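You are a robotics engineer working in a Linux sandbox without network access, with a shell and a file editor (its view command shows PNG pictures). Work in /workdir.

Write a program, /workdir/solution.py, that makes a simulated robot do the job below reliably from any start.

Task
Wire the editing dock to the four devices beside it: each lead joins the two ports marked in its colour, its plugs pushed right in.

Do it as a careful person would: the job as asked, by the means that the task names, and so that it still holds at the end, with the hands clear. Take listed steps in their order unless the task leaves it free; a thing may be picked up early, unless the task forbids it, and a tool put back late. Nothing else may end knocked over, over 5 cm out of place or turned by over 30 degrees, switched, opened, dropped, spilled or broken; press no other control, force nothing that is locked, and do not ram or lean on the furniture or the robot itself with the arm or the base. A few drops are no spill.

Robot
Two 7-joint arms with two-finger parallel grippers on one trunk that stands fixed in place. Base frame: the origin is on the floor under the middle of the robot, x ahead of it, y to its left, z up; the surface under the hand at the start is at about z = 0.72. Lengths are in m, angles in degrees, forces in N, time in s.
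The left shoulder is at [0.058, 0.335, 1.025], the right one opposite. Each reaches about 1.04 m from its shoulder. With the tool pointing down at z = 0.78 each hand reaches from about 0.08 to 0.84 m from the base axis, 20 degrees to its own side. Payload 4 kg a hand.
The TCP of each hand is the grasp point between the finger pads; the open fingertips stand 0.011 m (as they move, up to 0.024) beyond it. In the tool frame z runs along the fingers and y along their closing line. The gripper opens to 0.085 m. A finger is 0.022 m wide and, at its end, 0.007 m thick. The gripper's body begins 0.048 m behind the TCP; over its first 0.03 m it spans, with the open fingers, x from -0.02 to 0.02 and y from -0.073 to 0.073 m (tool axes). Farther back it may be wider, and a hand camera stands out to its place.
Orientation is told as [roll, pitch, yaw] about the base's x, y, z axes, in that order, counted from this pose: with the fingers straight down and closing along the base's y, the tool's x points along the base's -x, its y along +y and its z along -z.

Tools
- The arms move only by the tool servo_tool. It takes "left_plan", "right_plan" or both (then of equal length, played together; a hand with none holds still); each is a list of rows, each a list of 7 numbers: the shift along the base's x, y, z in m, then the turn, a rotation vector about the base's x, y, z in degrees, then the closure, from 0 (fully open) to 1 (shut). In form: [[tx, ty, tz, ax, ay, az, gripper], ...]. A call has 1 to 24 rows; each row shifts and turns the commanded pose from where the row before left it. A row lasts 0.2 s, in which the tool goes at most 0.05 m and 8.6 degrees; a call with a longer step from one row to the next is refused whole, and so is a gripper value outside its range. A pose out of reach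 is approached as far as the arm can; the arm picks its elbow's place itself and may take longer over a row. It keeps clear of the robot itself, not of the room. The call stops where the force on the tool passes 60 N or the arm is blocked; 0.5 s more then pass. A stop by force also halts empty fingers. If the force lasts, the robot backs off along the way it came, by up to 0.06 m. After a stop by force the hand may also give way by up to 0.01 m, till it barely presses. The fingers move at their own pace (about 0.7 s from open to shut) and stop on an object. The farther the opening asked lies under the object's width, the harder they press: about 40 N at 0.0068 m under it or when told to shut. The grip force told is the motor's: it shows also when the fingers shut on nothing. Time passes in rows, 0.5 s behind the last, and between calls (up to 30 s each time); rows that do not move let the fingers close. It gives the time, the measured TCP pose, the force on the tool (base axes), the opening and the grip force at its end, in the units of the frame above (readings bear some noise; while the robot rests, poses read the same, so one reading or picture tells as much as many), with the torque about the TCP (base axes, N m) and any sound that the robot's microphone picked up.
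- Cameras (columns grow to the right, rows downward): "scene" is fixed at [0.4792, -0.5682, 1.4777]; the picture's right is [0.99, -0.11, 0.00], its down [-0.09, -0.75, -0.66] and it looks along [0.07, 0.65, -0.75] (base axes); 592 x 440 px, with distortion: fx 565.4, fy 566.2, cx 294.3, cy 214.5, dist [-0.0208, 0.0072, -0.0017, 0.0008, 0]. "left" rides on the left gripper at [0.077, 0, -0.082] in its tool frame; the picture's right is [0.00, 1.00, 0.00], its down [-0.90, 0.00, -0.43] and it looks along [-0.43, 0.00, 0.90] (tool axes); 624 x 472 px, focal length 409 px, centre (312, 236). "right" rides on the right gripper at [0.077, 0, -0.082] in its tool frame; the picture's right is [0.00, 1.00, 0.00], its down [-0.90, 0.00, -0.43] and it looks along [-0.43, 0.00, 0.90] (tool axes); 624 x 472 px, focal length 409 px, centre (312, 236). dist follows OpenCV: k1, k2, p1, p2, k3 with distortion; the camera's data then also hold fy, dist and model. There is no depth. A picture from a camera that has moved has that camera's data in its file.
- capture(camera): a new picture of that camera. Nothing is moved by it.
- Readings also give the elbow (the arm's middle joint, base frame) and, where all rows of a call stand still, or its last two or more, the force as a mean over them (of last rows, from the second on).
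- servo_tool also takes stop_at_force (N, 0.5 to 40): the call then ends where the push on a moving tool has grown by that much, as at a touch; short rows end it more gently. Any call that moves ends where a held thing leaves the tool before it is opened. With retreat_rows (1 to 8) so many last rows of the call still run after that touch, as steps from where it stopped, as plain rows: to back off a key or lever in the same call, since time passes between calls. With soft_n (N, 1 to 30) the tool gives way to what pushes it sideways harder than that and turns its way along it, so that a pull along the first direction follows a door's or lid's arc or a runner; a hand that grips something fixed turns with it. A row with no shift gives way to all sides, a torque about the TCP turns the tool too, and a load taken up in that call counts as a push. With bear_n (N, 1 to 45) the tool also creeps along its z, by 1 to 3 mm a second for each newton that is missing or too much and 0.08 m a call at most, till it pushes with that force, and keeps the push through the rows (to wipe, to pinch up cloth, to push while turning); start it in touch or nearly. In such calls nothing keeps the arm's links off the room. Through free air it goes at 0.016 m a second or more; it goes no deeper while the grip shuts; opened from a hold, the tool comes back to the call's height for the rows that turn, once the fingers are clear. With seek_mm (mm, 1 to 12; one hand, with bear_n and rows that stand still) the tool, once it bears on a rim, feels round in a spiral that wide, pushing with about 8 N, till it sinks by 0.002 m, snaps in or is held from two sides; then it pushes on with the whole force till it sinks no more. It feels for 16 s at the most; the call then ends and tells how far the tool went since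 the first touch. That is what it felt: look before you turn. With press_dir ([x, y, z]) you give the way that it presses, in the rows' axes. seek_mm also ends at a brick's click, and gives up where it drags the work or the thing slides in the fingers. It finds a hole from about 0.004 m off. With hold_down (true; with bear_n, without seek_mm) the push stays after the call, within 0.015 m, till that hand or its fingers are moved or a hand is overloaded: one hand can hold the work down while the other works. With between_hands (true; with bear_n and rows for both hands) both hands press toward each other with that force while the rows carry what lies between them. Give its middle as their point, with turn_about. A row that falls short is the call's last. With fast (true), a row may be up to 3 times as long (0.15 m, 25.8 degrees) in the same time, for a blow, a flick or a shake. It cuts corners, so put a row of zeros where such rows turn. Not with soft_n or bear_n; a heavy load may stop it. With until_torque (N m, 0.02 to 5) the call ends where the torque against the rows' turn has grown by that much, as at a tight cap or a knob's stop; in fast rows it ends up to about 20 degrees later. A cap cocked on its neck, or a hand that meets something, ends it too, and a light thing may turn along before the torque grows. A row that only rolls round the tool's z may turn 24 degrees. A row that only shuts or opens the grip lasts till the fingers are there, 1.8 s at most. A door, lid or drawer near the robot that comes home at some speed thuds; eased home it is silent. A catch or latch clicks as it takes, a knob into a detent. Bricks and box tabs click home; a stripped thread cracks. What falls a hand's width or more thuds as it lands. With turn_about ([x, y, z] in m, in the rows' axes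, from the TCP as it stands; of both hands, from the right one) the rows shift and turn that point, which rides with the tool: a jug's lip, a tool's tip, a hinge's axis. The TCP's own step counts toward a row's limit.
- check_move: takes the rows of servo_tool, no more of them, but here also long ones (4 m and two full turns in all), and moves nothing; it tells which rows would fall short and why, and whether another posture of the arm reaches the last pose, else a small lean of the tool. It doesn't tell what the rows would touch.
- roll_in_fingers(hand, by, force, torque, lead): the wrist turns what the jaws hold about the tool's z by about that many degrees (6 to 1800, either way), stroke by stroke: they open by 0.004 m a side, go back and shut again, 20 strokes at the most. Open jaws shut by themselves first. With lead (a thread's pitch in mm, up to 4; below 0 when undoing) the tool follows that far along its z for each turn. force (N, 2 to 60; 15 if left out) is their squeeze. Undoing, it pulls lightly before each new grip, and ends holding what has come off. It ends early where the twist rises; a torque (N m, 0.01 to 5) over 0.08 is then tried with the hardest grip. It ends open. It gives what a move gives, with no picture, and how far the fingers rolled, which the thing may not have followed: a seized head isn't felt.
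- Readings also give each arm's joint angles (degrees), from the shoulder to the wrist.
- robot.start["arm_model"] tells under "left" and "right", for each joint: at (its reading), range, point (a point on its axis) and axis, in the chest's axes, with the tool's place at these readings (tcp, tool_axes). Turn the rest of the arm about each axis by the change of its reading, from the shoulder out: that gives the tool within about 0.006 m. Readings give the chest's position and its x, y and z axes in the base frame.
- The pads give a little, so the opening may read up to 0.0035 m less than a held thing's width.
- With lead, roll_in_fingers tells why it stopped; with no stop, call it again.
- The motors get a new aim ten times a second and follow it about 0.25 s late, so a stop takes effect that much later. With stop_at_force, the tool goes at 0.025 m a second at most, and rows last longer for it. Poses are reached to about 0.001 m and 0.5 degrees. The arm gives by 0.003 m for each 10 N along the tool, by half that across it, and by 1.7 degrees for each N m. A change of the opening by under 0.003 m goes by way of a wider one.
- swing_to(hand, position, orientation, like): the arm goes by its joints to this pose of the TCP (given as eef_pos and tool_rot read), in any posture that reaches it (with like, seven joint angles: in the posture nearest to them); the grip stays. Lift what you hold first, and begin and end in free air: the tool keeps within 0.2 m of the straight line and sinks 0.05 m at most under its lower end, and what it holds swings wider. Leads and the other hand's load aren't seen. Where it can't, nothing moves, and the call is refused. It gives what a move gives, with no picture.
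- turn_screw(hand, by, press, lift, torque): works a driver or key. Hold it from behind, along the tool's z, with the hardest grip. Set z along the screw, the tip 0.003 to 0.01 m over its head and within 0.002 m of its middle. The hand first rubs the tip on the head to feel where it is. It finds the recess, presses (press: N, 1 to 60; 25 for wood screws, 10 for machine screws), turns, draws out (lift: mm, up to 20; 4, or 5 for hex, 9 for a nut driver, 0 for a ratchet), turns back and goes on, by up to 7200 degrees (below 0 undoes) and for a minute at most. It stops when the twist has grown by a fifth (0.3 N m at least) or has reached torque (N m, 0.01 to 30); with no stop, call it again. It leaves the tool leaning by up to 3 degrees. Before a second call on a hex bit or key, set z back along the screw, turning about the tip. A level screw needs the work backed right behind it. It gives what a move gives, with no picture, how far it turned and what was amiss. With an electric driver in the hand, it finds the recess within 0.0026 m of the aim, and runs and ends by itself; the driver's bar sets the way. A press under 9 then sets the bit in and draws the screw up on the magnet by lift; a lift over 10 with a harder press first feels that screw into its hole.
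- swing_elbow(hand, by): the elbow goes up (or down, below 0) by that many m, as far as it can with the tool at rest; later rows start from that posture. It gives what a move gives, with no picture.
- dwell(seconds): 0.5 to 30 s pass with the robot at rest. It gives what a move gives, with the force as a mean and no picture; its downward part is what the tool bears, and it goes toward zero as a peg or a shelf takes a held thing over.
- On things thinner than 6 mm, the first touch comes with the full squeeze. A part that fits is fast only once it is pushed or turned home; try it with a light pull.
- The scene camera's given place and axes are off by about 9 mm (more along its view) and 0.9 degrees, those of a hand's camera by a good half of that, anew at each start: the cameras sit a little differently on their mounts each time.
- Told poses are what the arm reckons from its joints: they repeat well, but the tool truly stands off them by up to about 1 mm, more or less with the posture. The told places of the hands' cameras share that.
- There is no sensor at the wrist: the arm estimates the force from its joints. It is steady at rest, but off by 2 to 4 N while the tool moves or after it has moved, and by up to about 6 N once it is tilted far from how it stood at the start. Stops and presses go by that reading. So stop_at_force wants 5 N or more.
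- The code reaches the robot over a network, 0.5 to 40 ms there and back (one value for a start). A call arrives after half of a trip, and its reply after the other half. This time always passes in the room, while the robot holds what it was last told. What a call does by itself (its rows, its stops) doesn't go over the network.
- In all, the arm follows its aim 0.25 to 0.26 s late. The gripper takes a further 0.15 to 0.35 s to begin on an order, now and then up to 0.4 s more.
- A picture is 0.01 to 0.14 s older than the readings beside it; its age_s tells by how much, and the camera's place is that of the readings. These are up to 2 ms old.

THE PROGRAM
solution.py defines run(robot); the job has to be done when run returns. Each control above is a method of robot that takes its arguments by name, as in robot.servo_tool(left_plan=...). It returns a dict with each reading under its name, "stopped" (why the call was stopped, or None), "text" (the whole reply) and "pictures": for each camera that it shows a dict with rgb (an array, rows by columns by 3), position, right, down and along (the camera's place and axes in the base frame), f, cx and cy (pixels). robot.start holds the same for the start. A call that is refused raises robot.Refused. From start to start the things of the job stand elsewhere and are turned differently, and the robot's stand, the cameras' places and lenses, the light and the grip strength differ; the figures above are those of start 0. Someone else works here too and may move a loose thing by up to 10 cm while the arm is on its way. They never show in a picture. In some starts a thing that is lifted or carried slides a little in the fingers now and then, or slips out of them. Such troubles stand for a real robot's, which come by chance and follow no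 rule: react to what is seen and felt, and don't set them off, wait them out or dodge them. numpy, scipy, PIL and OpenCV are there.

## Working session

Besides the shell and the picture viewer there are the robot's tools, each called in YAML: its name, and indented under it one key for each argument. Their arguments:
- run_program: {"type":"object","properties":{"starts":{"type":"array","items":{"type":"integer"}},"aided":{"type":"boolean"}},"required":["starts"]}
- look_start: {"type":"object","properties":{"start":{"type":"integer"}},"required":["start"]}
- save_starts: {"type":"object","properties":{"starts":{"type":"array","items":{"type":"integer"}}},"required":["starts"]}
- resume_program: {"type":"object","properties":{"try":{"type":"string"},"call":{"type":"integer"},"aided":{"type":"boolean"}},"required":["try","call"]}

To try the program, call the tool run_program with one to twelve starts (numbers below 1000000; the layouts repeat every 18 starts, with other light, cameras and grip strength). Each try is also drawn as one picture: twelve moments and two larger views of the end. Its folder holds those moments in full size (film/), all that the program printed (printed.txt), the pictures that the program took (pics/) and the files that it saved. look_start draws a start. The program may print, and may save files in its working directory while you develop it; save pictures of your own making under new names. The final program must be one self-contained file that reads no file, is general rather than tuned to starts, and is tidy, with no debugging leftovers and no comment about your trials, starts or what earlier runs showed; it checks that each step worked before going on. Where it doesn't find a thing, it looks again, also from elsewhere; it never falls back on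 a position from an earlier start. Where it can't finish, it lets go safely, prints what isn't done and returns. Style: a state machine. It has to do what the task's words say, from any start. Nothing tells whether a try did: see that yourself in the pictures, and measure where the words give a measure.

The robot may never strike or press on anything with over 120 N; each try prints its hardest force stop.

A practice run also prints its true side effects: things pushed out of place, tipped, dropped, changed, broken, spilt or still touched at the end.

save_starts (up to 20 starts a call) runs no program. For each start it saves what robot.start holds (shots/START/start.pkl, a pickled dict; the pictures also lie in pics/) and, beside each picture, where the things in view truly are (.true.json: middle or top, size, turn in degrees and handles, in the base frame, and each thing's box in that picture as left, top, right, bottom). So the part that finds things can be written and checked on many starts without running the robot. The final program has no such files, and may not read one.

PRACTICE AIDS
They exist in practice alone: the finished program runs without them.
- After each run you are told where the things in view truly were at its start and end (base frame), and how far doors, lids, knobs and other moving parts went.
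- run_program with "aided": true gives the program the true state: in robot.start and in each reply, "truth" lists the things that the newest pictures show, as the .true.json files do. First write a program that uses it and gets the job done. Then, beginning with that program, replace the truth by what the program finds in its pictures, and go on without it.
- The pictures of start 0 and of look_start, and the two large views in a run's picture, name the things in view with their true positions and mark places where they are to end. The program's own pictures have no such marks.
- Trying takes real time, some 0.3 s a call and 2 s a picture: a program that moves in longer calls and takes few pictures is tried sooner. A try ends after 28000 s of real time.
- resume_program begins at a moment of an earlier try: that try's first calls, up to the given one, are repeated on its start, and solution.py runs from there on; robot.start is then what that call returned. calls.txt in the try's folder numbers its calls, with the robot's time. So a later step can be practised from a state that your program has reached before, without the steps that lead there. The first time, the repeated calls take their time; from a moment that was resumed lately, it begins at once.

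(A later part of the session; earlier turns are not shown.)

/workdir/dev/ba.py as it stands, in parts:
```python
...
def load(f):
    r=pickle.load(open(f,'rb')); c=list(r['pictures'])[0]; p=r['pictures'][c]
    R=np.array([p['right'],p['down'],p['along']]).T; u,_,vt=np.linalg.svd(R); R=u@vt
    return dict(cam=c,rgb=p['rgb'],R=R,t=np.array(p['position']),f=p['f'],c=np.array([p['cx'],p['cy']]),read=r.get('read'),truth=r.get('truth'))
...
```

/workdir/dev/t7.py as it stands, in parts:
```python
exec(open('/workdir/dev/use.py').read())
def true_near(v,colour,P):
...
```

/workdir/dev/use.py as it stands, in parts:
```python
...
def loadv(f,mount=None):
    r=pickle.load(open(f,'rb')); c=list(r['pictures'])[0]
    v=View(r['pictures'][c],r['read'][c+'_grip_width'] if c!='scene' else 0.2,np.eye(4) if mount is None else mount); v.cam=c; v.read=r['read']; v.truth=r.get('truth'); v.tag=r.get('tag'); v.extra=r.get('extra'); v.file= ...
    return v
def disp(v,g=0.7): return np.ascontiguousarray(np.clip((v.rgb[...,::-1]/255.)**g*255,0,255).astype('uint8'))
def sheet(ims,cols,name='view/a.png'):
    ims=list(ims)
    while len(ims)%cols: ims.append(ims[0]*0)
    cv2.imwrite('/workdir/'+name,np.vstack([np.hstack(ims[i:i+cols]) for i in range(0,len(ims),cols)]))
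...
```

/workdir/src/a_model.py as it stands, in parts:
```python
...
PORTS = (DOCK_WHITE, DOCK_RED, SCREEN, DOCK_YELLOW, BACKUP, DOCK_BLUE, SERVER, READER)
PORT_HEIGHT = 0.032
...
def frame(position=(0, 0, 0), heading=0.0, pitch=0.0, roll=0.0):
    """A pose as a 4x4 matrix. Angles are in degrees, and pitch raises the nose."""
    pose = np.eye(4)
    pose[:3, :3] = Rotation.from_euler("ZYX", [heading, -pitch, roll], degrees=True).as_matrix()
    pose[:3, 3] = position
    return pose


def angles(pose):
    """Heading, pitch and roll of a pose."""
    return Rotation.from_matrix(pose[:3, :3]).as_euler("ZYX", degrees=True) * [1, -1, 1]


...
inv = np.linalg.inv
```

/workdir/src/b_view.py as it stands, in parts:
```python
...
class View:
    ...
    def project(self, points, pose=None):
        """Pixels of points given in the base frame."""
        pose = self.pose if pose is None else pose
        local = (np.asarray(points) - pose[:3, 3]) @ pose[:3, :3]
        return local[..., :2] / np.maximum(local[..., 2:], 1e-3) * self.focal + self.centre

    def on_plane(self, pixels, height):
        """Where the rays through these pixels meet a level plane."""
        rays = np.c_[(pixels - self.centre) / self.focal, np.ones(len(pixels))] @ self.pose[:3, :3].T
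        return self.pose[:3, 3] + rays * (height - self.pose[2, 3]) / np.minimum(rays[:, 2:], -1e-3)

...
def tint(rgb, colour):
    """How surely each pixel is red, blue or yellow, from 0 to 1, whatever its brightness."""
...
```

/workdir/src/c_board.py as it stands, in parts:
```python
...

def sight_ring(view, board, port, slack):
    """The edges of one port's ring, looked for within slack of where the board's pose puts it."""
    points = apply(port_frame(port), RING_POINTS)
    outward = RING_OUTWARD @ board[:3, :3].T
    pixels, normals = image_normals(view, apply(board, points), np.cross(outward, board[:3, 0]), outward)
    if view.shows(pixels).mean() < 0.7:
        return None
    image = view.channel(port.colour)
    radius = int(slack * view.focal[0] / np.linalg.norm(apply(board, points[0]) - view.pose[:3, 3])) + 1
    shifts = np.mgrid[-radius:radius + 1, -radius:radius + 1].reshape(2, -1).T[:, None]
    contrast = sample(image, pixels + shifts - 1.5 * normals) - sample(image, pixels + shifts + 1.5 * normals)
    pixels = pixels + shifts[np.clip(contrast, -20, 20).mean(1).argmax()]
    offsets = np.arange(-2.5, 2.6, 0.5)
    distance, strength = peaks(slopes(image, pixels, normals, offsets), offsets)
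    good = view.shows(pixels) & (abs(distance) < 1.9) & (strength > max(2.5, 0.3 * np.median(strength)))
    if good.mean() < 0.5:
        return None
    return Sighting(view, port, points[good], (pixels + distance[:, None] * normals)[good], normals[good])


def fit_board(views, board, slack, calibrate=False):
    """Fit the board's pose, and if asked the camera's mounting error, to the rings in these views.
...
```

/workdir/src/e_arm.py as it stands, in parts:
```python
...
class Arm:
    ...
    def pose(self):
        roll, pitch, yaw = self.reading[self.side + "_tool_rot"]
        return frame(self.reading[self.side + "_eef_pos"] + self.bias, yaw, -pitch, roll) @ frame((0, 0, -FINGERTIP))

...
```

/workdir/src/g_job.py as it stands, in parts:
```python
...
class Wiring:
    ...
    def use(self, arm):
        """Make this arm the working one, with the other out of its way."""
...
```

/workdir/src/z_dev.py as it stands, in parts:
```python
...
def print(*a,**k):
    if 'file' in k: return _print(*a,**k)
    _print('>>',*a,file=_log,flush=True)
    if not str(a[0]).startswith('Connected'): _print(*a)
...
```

View /workdir/view/a.png

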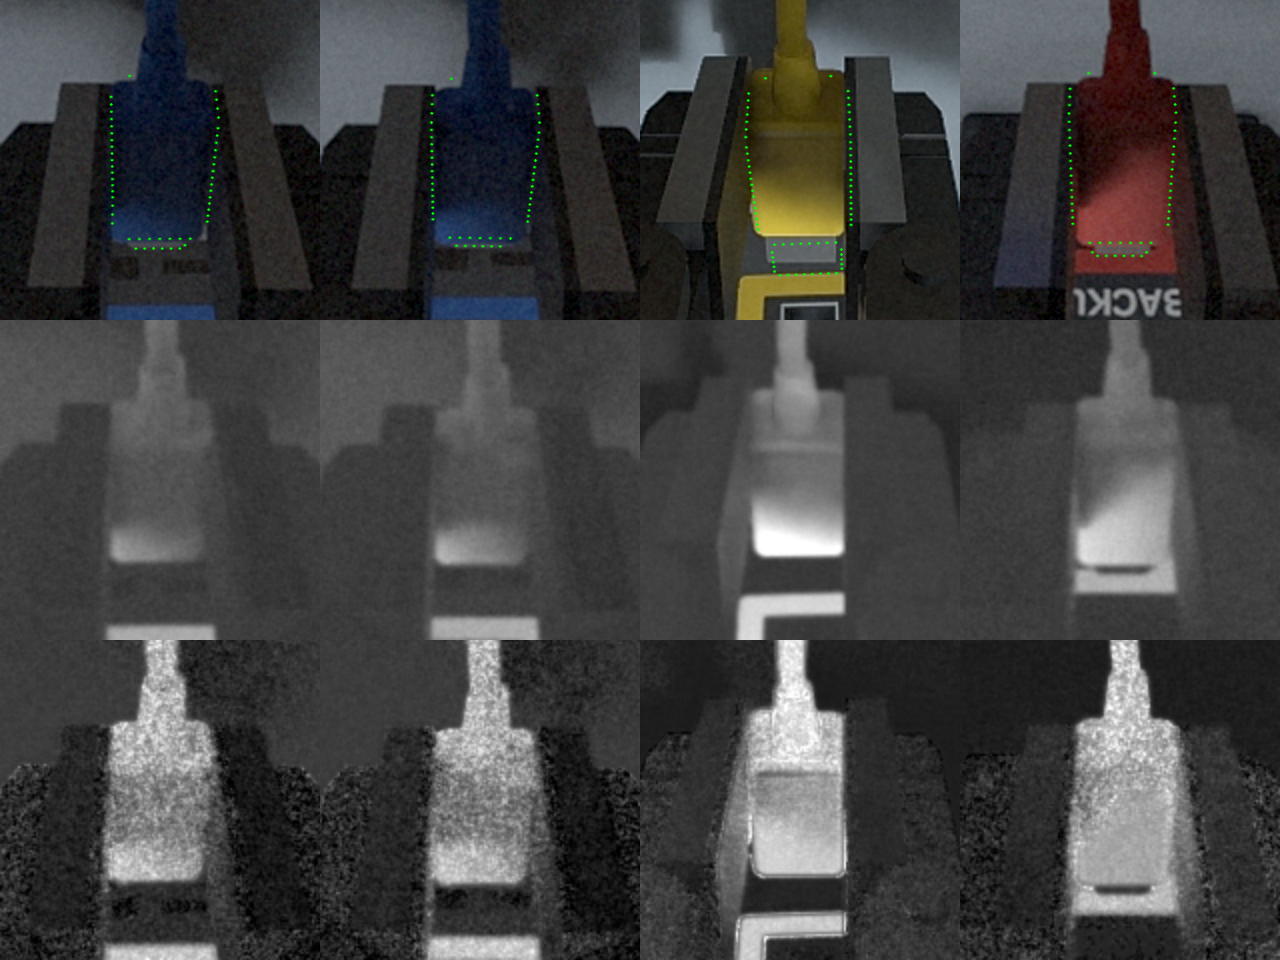

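```bash
cd /workdir; grep -h "out of reach" runs/013_start*/log.txt runs/012*/log.txt | cut -c1-220 | sed 's/approached as far as the arm can//' | head -12; python - <<'E'
exec(open('/workdir/dev/use.py').read())
for f in sorted(glob.glob('/workdir/runs/013_start21/cap*.pkl'))[14:66:3]:
    v=loadv(f); print(f[-7:-4],v.cam,v.tag,np.round(v.read[v.cam+'_joint angles']),np.round(v.read[v.cam+'_tool_rot']))
ims=[]
for s in range(18):
    im=cv2.imread(glob.glob('/workdir/shots/%d/pics/*scene.png'%s)[0]); ims.append(cv2.resize(im,(296,220),interpolation=cv2.INTER_AREA)); cv2.putText(ims[-1],str(s),(5,25),0,0.8,(0,255,255),2)
sheet(ims,5)
E
```

```text
   call 8 right F [ -2.4 -19.8   0.6] w 0.0852  ['right hand out of reach, : row 17 (row 17: the arm would meet the other arm; short by 0.038 m and 3.0 degrees)']
   call 9 right F [ -9.2 -23.8  -9.5] w 0.0852  ['right hand out of reach, : row 1 (row 1: the arm would meet the other arm; short by 0.042 m and 4.0 degrees)']
   call 11 right F [ -9.7 -24.3 -10.4] w 0.0852  ['right hand out of reach, : row 1 (row 1: the arm would meet the other arm; short by 0.02 m and 8.0 degrees)']
   call 13 right F [ -9.7 -24.9 -10.4] w 0.0852  ['right hand out of reach, : row 1 (row 1: the arm would meet the other arm; short by 0.02 m and 7.0 degrees)']
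   call 15 right F [ -9.8 -24.7 -10.3] w 0.0852  ['right hand out of reach, : row 1 (row 1: the arm would meet the other arm; short by 0.017 m and 7.0 degrees)']
   call 17 right F [ -9.5 -24.3 -10.4] w 0.0852  ['right hand out of reach, : row 1 (row 1: the arm would meet the other arm; short by 0.044 m and 4.0 degrees)']
   call 19 right F [ -9.7 -24.1 -10.3] w 0.0852  ['right hand out of reach, : row 1 (row 1: the arm would meet the other arm; short by 0.044 m and 5.0 degrees)']
   call 21 right F [ -9.9 -24.2 -10.3] w 0.0852  ['right hand out of reach, : row 1 (row 1: the arm would meet the other arm; short by 0.036 m and 6.0 degrees)']
   call 138 left F [-2.4  0.4 -0.5] w 0.0216  ['left hand out of reach, : row 2 (row 2: joint 4 at its end (1 is at the shoulder); short by 0.008 m and 0.0 degrees)']
   call 139 left F [-1.9  1.3  0.3] w 0.0216  ['left hand out of reach, : row 1 (row 1: joint 4 at its end (1 is at the shoulder); short by 0.007 m and 0.0 degrees)']
   call 140 left F [-1.6 -0.3  0.7] w 0.0216  ['left hand out of reach, : row 1 (row 1: joint 4 at its end (1 is at the shoulder); short by 0.007 m and 0.0 degrees)']
   call 141 left F [-1.5 -0.2  1.4] w 0.0216  ['left hand out of reach, : row 1 (row 1: joint 4 at its end (1 is at the shoulder); short by 0.008 m and 0.0 degrees)']
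015 left calibrate [  -5.   43.  -33.   93. -148.  -26.  -40.] [-15. -22.   2.]
018 left aim [  28.   48.  -20.   91. -117.  -37.  -91.] [  0. -28.   2.]
021 right find_plug [  -9.   52.  -57.   70. -134.  -76.  -43.] [-0. -5.  2.]
024 left aim [  13.   47.  -22.   90. -139.  -38.  -61.] [  0. -15.   3.]
027 right approach [  -3.   54.  -44.   85. -122.  -52.  -72.] [ -0. -15. -10.]
030 right release [  -2.   56.  -49.   72. -125.  -62.  -50.] [ -2. -14.   3.]
033 left aim [  32.   51.  -20.   84. -121.  -41.  -90.] [ -0. -28.   3.]
036 left find_plug [ -13.   43.  -44.   79. -146.  -66.  -38.] [ 0. -5.  3.]
039 left find_plug [ -13.   43.  -44.   79. -147.  -66.  -37.] [ 0. -5.  2.]
042 left find_plug [ -17.   31.  -46.   99. -151.  -57.  -42.] [ 0. -5.  2.]
045 left aim [  32.   46.   43.  105.  -54.   33. -140.] [  2. -15.   2.]
048 left aim [  47.   55.   68.  120.  -99.   45. -103.] [  0. -28.   3.]
051 right find_plug [  -8.   51.  -54.   70. -137.  -74.  -41.] [ 0. -5.  2.]
054 right aim [  22.   60.  -41.   71. -119.  -57.  -74.] [ -1. -18.   3.]
057 right approach [  -1.   48.  -34.   91. -128.  -52. -100.] [  0. -15. -43.]
060 right release [ -18.   49.  -47.   89. -121.  -43.  -49.] [  0. -22.   3.]
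063 left aim [  63.   96.  111.  114. -108.   92. -136.] [  0. -28.   2.]
066 left approach [  60.   82.  100.  103.  -89.   86. -142.] [ -0. -15.   7.]
```

View /workdir/view/a.png

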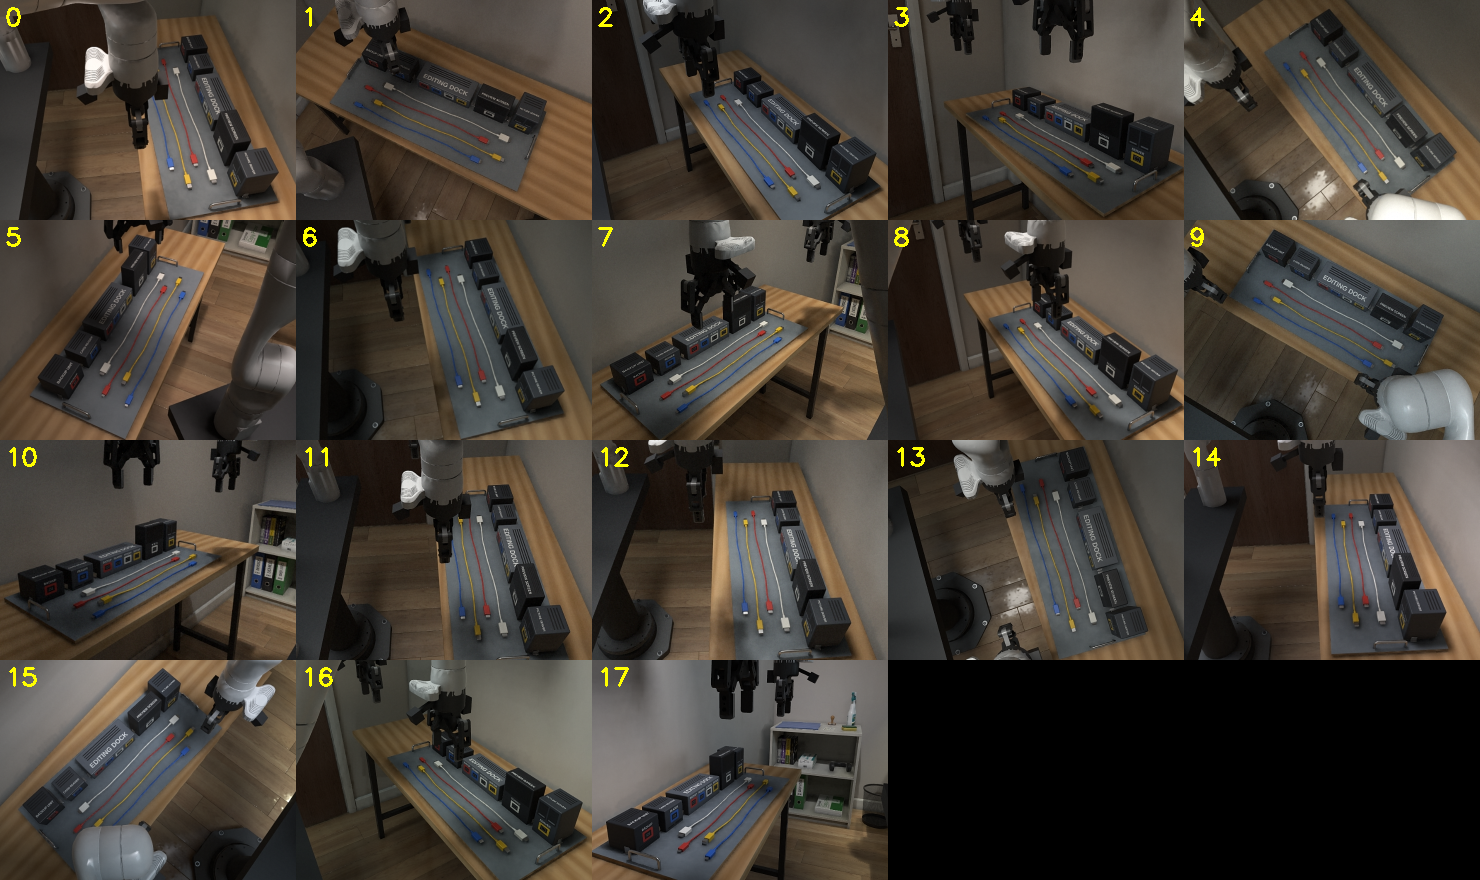

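```bash
cd /workdir; python - <<'E'
import json,glob,pickle,numpy as np
for s in range(18):
    t=json.load(open(glob.glob('/workdir/shots/%d/pics/*scene*.true.json'%s)[0]))
    t=t if isinstance(t,list) else t.get('things',t)
    b=[x for x in t if x['name']=='dock board'][0]; print(s,b['centre'][:2],b['yaw']+90,end=' | ')
st=pickle.load(open('/workdir/shots/0/start.pkl','rb')); m=st['arm_model']['left']; print(); print({k:np.round(v,3).tolist() for k,v in m.items() if k in('range','point')})
print([k for k in st if k not in('pictures',)])
E
grep -n "def spot_board" -A3 src/c_board.py | head -5; cat dev/t5.py | head -30
```

```text
0 [0.684, 0.03] 3.0 | 1 [0.461, 0.478] 46.0 | 19:def spot_board(view):
20-    """A rough board pose from the pattern of the coloured rings, or None."""
21-    height = TABLE_HEIGHT + BOARD_THICKNESS
22-    spots = []
exec(open('dev/use.py').read())
cal={h:pickle.load(open(f'dev/c0_{h}.pkl','rb')) for h in ('left','right')}
ims=[]
for f in sorted(glob.glob('runs/004_start0/cap*.pkl'))[::2]:
    v=loadv(f)
    if v.cam=='scene': continue
    B,v.mount=cal[v.cam]
    ctr=apply(inv(B),v.on_plane(np.array([[312,200.]]),0.736)[0])
    t=time.time(); plan=Plan(v,B,0.006,ctr,0.22)
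    tp=true_plugs(v.truth)
    for col,kinds in (('red',(USB_A,USB_C)),('blue',(USB_A,USB_C)),('white',(HDMI,)),('yellow',(RJ45,))):
        for P in spot_plugs(plan,col,kinds[-1]):
            near=min([p for p in tp if p[0]==col] or [(col,kinds[0],np.eye(4),0)],key=lambda p:np.linalg.norm(p[2][:3,3]-P[:3,3]))
            fits=[fit_plug([v],P,col,k,(.002,.002,.0005,1,1,6)) for k in kinds]; i=int(np.argmax([s for _,s in fits]))
            print(f[-16:-4],col,near[1].name,kinds[i].name,[round(s,2) for _,s in fits],'dist %.2f'%np.linalg.norm(P[:3,3]-v.pose[:3,3]),rel(near[2],P),rel(near[2],fits[i][0]))
            if np.linalg.norm(P[:3,3]-v.pose[:3,3])<0.22: ims.append(crop_plug(v,fits[i][0],kinds[i],60,2))
print(time.time()-t)
sheet(ims[:15],5)Traceback (most recent call last):
  File "<stdin>", line 5, in <module>
IndexError: list index out of range
```

```bash
cd /workdir; python - <<'E'
import json,glob,pickle,numpy as np
for s in range(18):
    for f in glob.glob('/workdir/shots/%d/pics/*.true.json'%s):
        t=json.load(open(f)); t=t if isinstance(t,list) else t.get('things',t)
        b=[x for x in t if x['name']=='dock board']
        if b: print(s,b[0]['centre'][:2],b[0]['yaw']+90,end=' | '); break
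    else:
        t=json.load(open(glob.glob('/workdir/shots/%d/pics/*scene*.true.json'%s)[0])); t=t if isinstance(t,list) else t.get('things',t)
        print(s,'white',[x['centre'][:2] for x in t if x['name']=='white lead'],end=' | ')
st=pickle.load(open('/workdir/shots/0/start.pkl','rb')); m=st['arm_model']['left']; print(); print({k:np.round(v,3).tolist() for k,v in m.items() if k in('range','point')})
print([k for k in st if k not in('pictures',)])
E
```

```text
0 [0.684, 0.03] 3.0 | 1 [0.461, 0.478] 46.0 | 2 white [[0.679, -0.081]] | 3 [0.677, 0.036] 3.0 | 4 white [[0.679, 0.023]] | 5 [0.479, 0.461] 45.0 | 6 [0.67, -0.031] 2.0 | 7 [0.685, 0.026] -2.0 | 8 [0.674, -0.045] 1.0 | 9 [0.682, -0.027] -1.0 | 10 [0.677, 0.027] 1.0 | 11 [0.664, -0.047] 0.0 | 12 [0.699, -0.106] 2.0 | 13 [0.68, 0.056] -3.0 | 14 [0.677, -0.068] -2.0 | 15 [0.687, 0.051] -5.0 | 16 [0.669, -0.095] -1.0 | 17 [0.677, -0.077] -3.0 | 
{'range': [[-175.0, 175.0], [-126.0, 126.0], [-175.0, 175.0], [2.0, 145.0], [-175.0, 175.0], [-117.0, 117.0], [-175.0, 175.0]], 'point': [[0.06, 0.33, -0.128], [0.058, 0.335, 0.0], [0.166, 0.391, 0.172], [0.273, 0.438, 0.346], [0.421, 0.291, 0.333], [0.498, 0.219, 0.324], [0.497, 0.219, 0.156]]}
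['stopped', 'text', 'time', 'left_eef_pos', 'left_tool_rot', 'left_wrist_force', 'left_moment', 'left_grip_width', 'left_grasp_force', 'left_joint angles', 'left_elbow', 'right_eef_pos', 'right_tool_rot', 'right_wrist_force', 'right_moment', 'right_grip_width', 'right_grasp_force', 'right_joint angles', 'right_elbow', 'chest position', 'chest axes', 'arm_model']
```

```bash
cd /workdir; python - <<'E'
s=open('src/c_board.py').read()
a=s.index('def spot_board'); b=s.index('def sight_ring')
s=s[:a]+'''def colour_spots(view, height):
    """Colour and level place of the patches that are about as large as a port's ring, with or without its plug."""
    spots = []
    for colour in ("red", "blue", "yellow"):
        mask = (tint(view.rgb, colour) > 0.5).astype(np.uint8)
        for contour in cv2.findContours(mask, cv2.RETR_LIST, cv2.CHAIN_APPROX_SIMPLE)[0]:
            if cv2.contourArea(contour) < 4000:
                cv2.fillPoly(mask, [contour], 1)
        mask = cv2.morphologyEx(mask, cv2.MORPH_OPEN, cv2.getStructuringElement(cv2.MORPH_ELLIPSE, (9, 9)))
        _, _, stats, centres = cv2.connectedComponentsWithStats(mask)
        for (_, _, width, rows, _), place in zip(stats[1:], view.on_plane(centres[1:], height)):
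            if 0.02 < max(width, rows) / view.focal[0] * np.linalg.norm(place - view.pose[:3, 3]) < 0.075:
                spots.append((colour, place[:2]))
    return spots


def spot_board(view, height):
    """A rough board pose from the pattern of the coloured rings, or None."""
    spots = colour_spots(view, height + PORT_HEIGHT)
    pairs = [(port, place) for port in PORTS for colour, place in spots if colour == port.colour]
    guesses = []
    for (port_a, a), (port_b, b) in combinations(pairs, 2):
        span = port_b.y - port_a.y
        if span == 0 or abs(np.linalg.norm(b - a) - abs(span)) > 0.008 + 0.08 * abs(span):
            continue
        left = (b - a) / span
        facing = (a - view.pose[:2, 3]) @ [left[1], -left[0]] > 0
        agreeing = {port: place for port, place in pairs
                    if np.linalg.norm(a + (port.y - port_a.y) * left - place) < 0.018}
        if facing and len(agreeing) >= 2:
            guesses.append(agreeing)
    best, most = None, 2
    for guess in sorted(guesses, key=len, reverse=True)[:12]:
        left, origin = np.polyfit([port.y for port in guess], list(guess.values()), 1)
        board = frame((*origin, height), np.degrees(np.arctan2(-left[0], left[1])))
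        count = sum(sight_ring(view, board, port, 0.018) is not None for port in PORTS)
        if count > most:
            best, most = board, count
    return best


'''+s[b:]
open('src/c_board.py','w').write(s)
E
cat > dev/t8.py <<'E'
exec(open('/workdir/dev/use.py').read())
n=0
for r in sys.argv[1:]:
    fs=sorted(glob.glob(r+'/cap*.pkl')); out=[]
    Bt=loadv(fs[20]).extra['board']
    for f in fs[:100]:
        v=loadv(f)
        if v.tag not in('find_plug','find_board','inspect'): continue
        v.mount=v.extra['mount']; t=time.time(); B=spot_board(v,0.731); t=time.time()-t
        if B is None: out.append(f[-7:-4]+':none'); continue
        B2,_,rings=fit_board([v],frame((*B[:2,3],Bt[2,3] if v.extra['board'] is None else v.extra['board'][2,3]),angles(B)[0]),0.02)
        e=inv(Bt)@B; e2=inv(Bt)@B2
        out.append('%s:%.0f/%.0f>%.0f(%d)'%(f[-7:-4],np.linalg.norm(e[:2,3])*1e3,angles(e)[0],np.linalg.norm(e2[:2,3])*1e3,len(rings)))
    print(r,'%.1fs'%t,' '.join(out))
E
python dev/t8.py runs/012_start0 runs/013_start19 runs/013_start20 runs/013_start21
```

```text
runs/012_start0 0.1s 001:205/-1>203(1) 016:1/-0>0(4) 021:4/-0>1(4) 023:3/-0>1(4) 025:3/-0>1(4) 030:3/-0>1(4) 035:6/-1>0(3) 040:6/-1>1(4) 044:5/-1>0(4) 049:6/0>1(4) 054:7/-1>1(4) 056:7/-0>1(4) 061:10/-1>0(3) 066:12/-1>0(3) 067:10/1>0(6) 068:11/0>1(3)
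runs/013_start19 0.1s 001:6/0>5(5) 016:4/0>2(4) 021:11/0>3(4) 026:11/0>3(4) 031:8/-1>2(4) 036:9/-1>3(4) 037:7/-2>0(6) 039:7/-1>2(4) 040:7/-1>1(6) 042:8/-1>1(4) 043:7/-1>1(6) 045:7/-1>1(4) 046:7/-1>1(6) 048:12/1>2(4) 053:10/2>2(3) 063:10/2>3(4) 068:14/-3>1(4) 073:14/-3>1(4) 074:8/-0>3(6) 076:13/-3>1(4) 077:8/-0>3(6) 079:14/-3>1(3) 080:8/-0>3(6) 082:14/-3>1(4) 083:8/-0>3(6) 085:17/-3>0(3) 086:9/1>3(5) 087:8/0>5(3)
runs/013_start20 0.1s 001:none 016:1/-0>1(3) 021:5/-0>3(3) 026:4/-0>3(4) 031:4/-1>2(3) 036:4/-1>2(3) 041:8/2>26(2) 046:6/1>3(4) 051:9/-1>1(3) 056:12/1>1(3) 057:9/0>2(6) 058:8/0>3(3)
runs/013_start21 0.0s 001:none 016:1/-0>0(4) 021:7/0>1(4) 026:7/0>1(4) 031:6/-1>0(3) 036:5/-1>1(3) 037:7/-2>0(6) 039:5/-1>0(3) 040:6/-2>1(6) 041:7/0>1(4) 042:none 046:6/-1>0(3) 051:7/0>1(4) 056:7/1>1(4) 061:11/-1>0(3) 065:11/-1>0(3) 069:11/-1>0(3) 073:11/-1>0(3) 081:none 082:none 083:9/-2>16(4) 084:none 085:none 086:4/-2>12(4) 087:10/-3>15(5) 088:none 089:none 090:none 091:none 092:none 093:none 094:3/-2>30(3) 095:11/-3>15(6) 096:none 097:none 098:none 099:9/-2>15(4) 100:none
```

```bash
cd /workdir; cat > dev/t9.py <<'E'
exec(open('/workdir/dev/use.py').read())
ims=[]
for f in sys.argv[1:]:
    v=loadv('runs/'+f+'.pkl'); v.mount=v.extra['mount']; im=disp(v)
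    for c,p in colour_spots(v,0.763):
        cv2.circle(im,tuple(v.project(np.r_[p,0.763]).astype(int).tolist()),4,(0,255,0),-1)
    ims.append(cv2.resize(im,(468,354),interpolation=cv2.INTER_AREA))
sheet(ims,3)
E
python dev/t9.py 012_start0/cap_001 013_start20/cap_001 013_start21/cap_001 013_start21/cap_081 013_start21/cap_042 013_start20/cap_041
```

```text
(no output)
```

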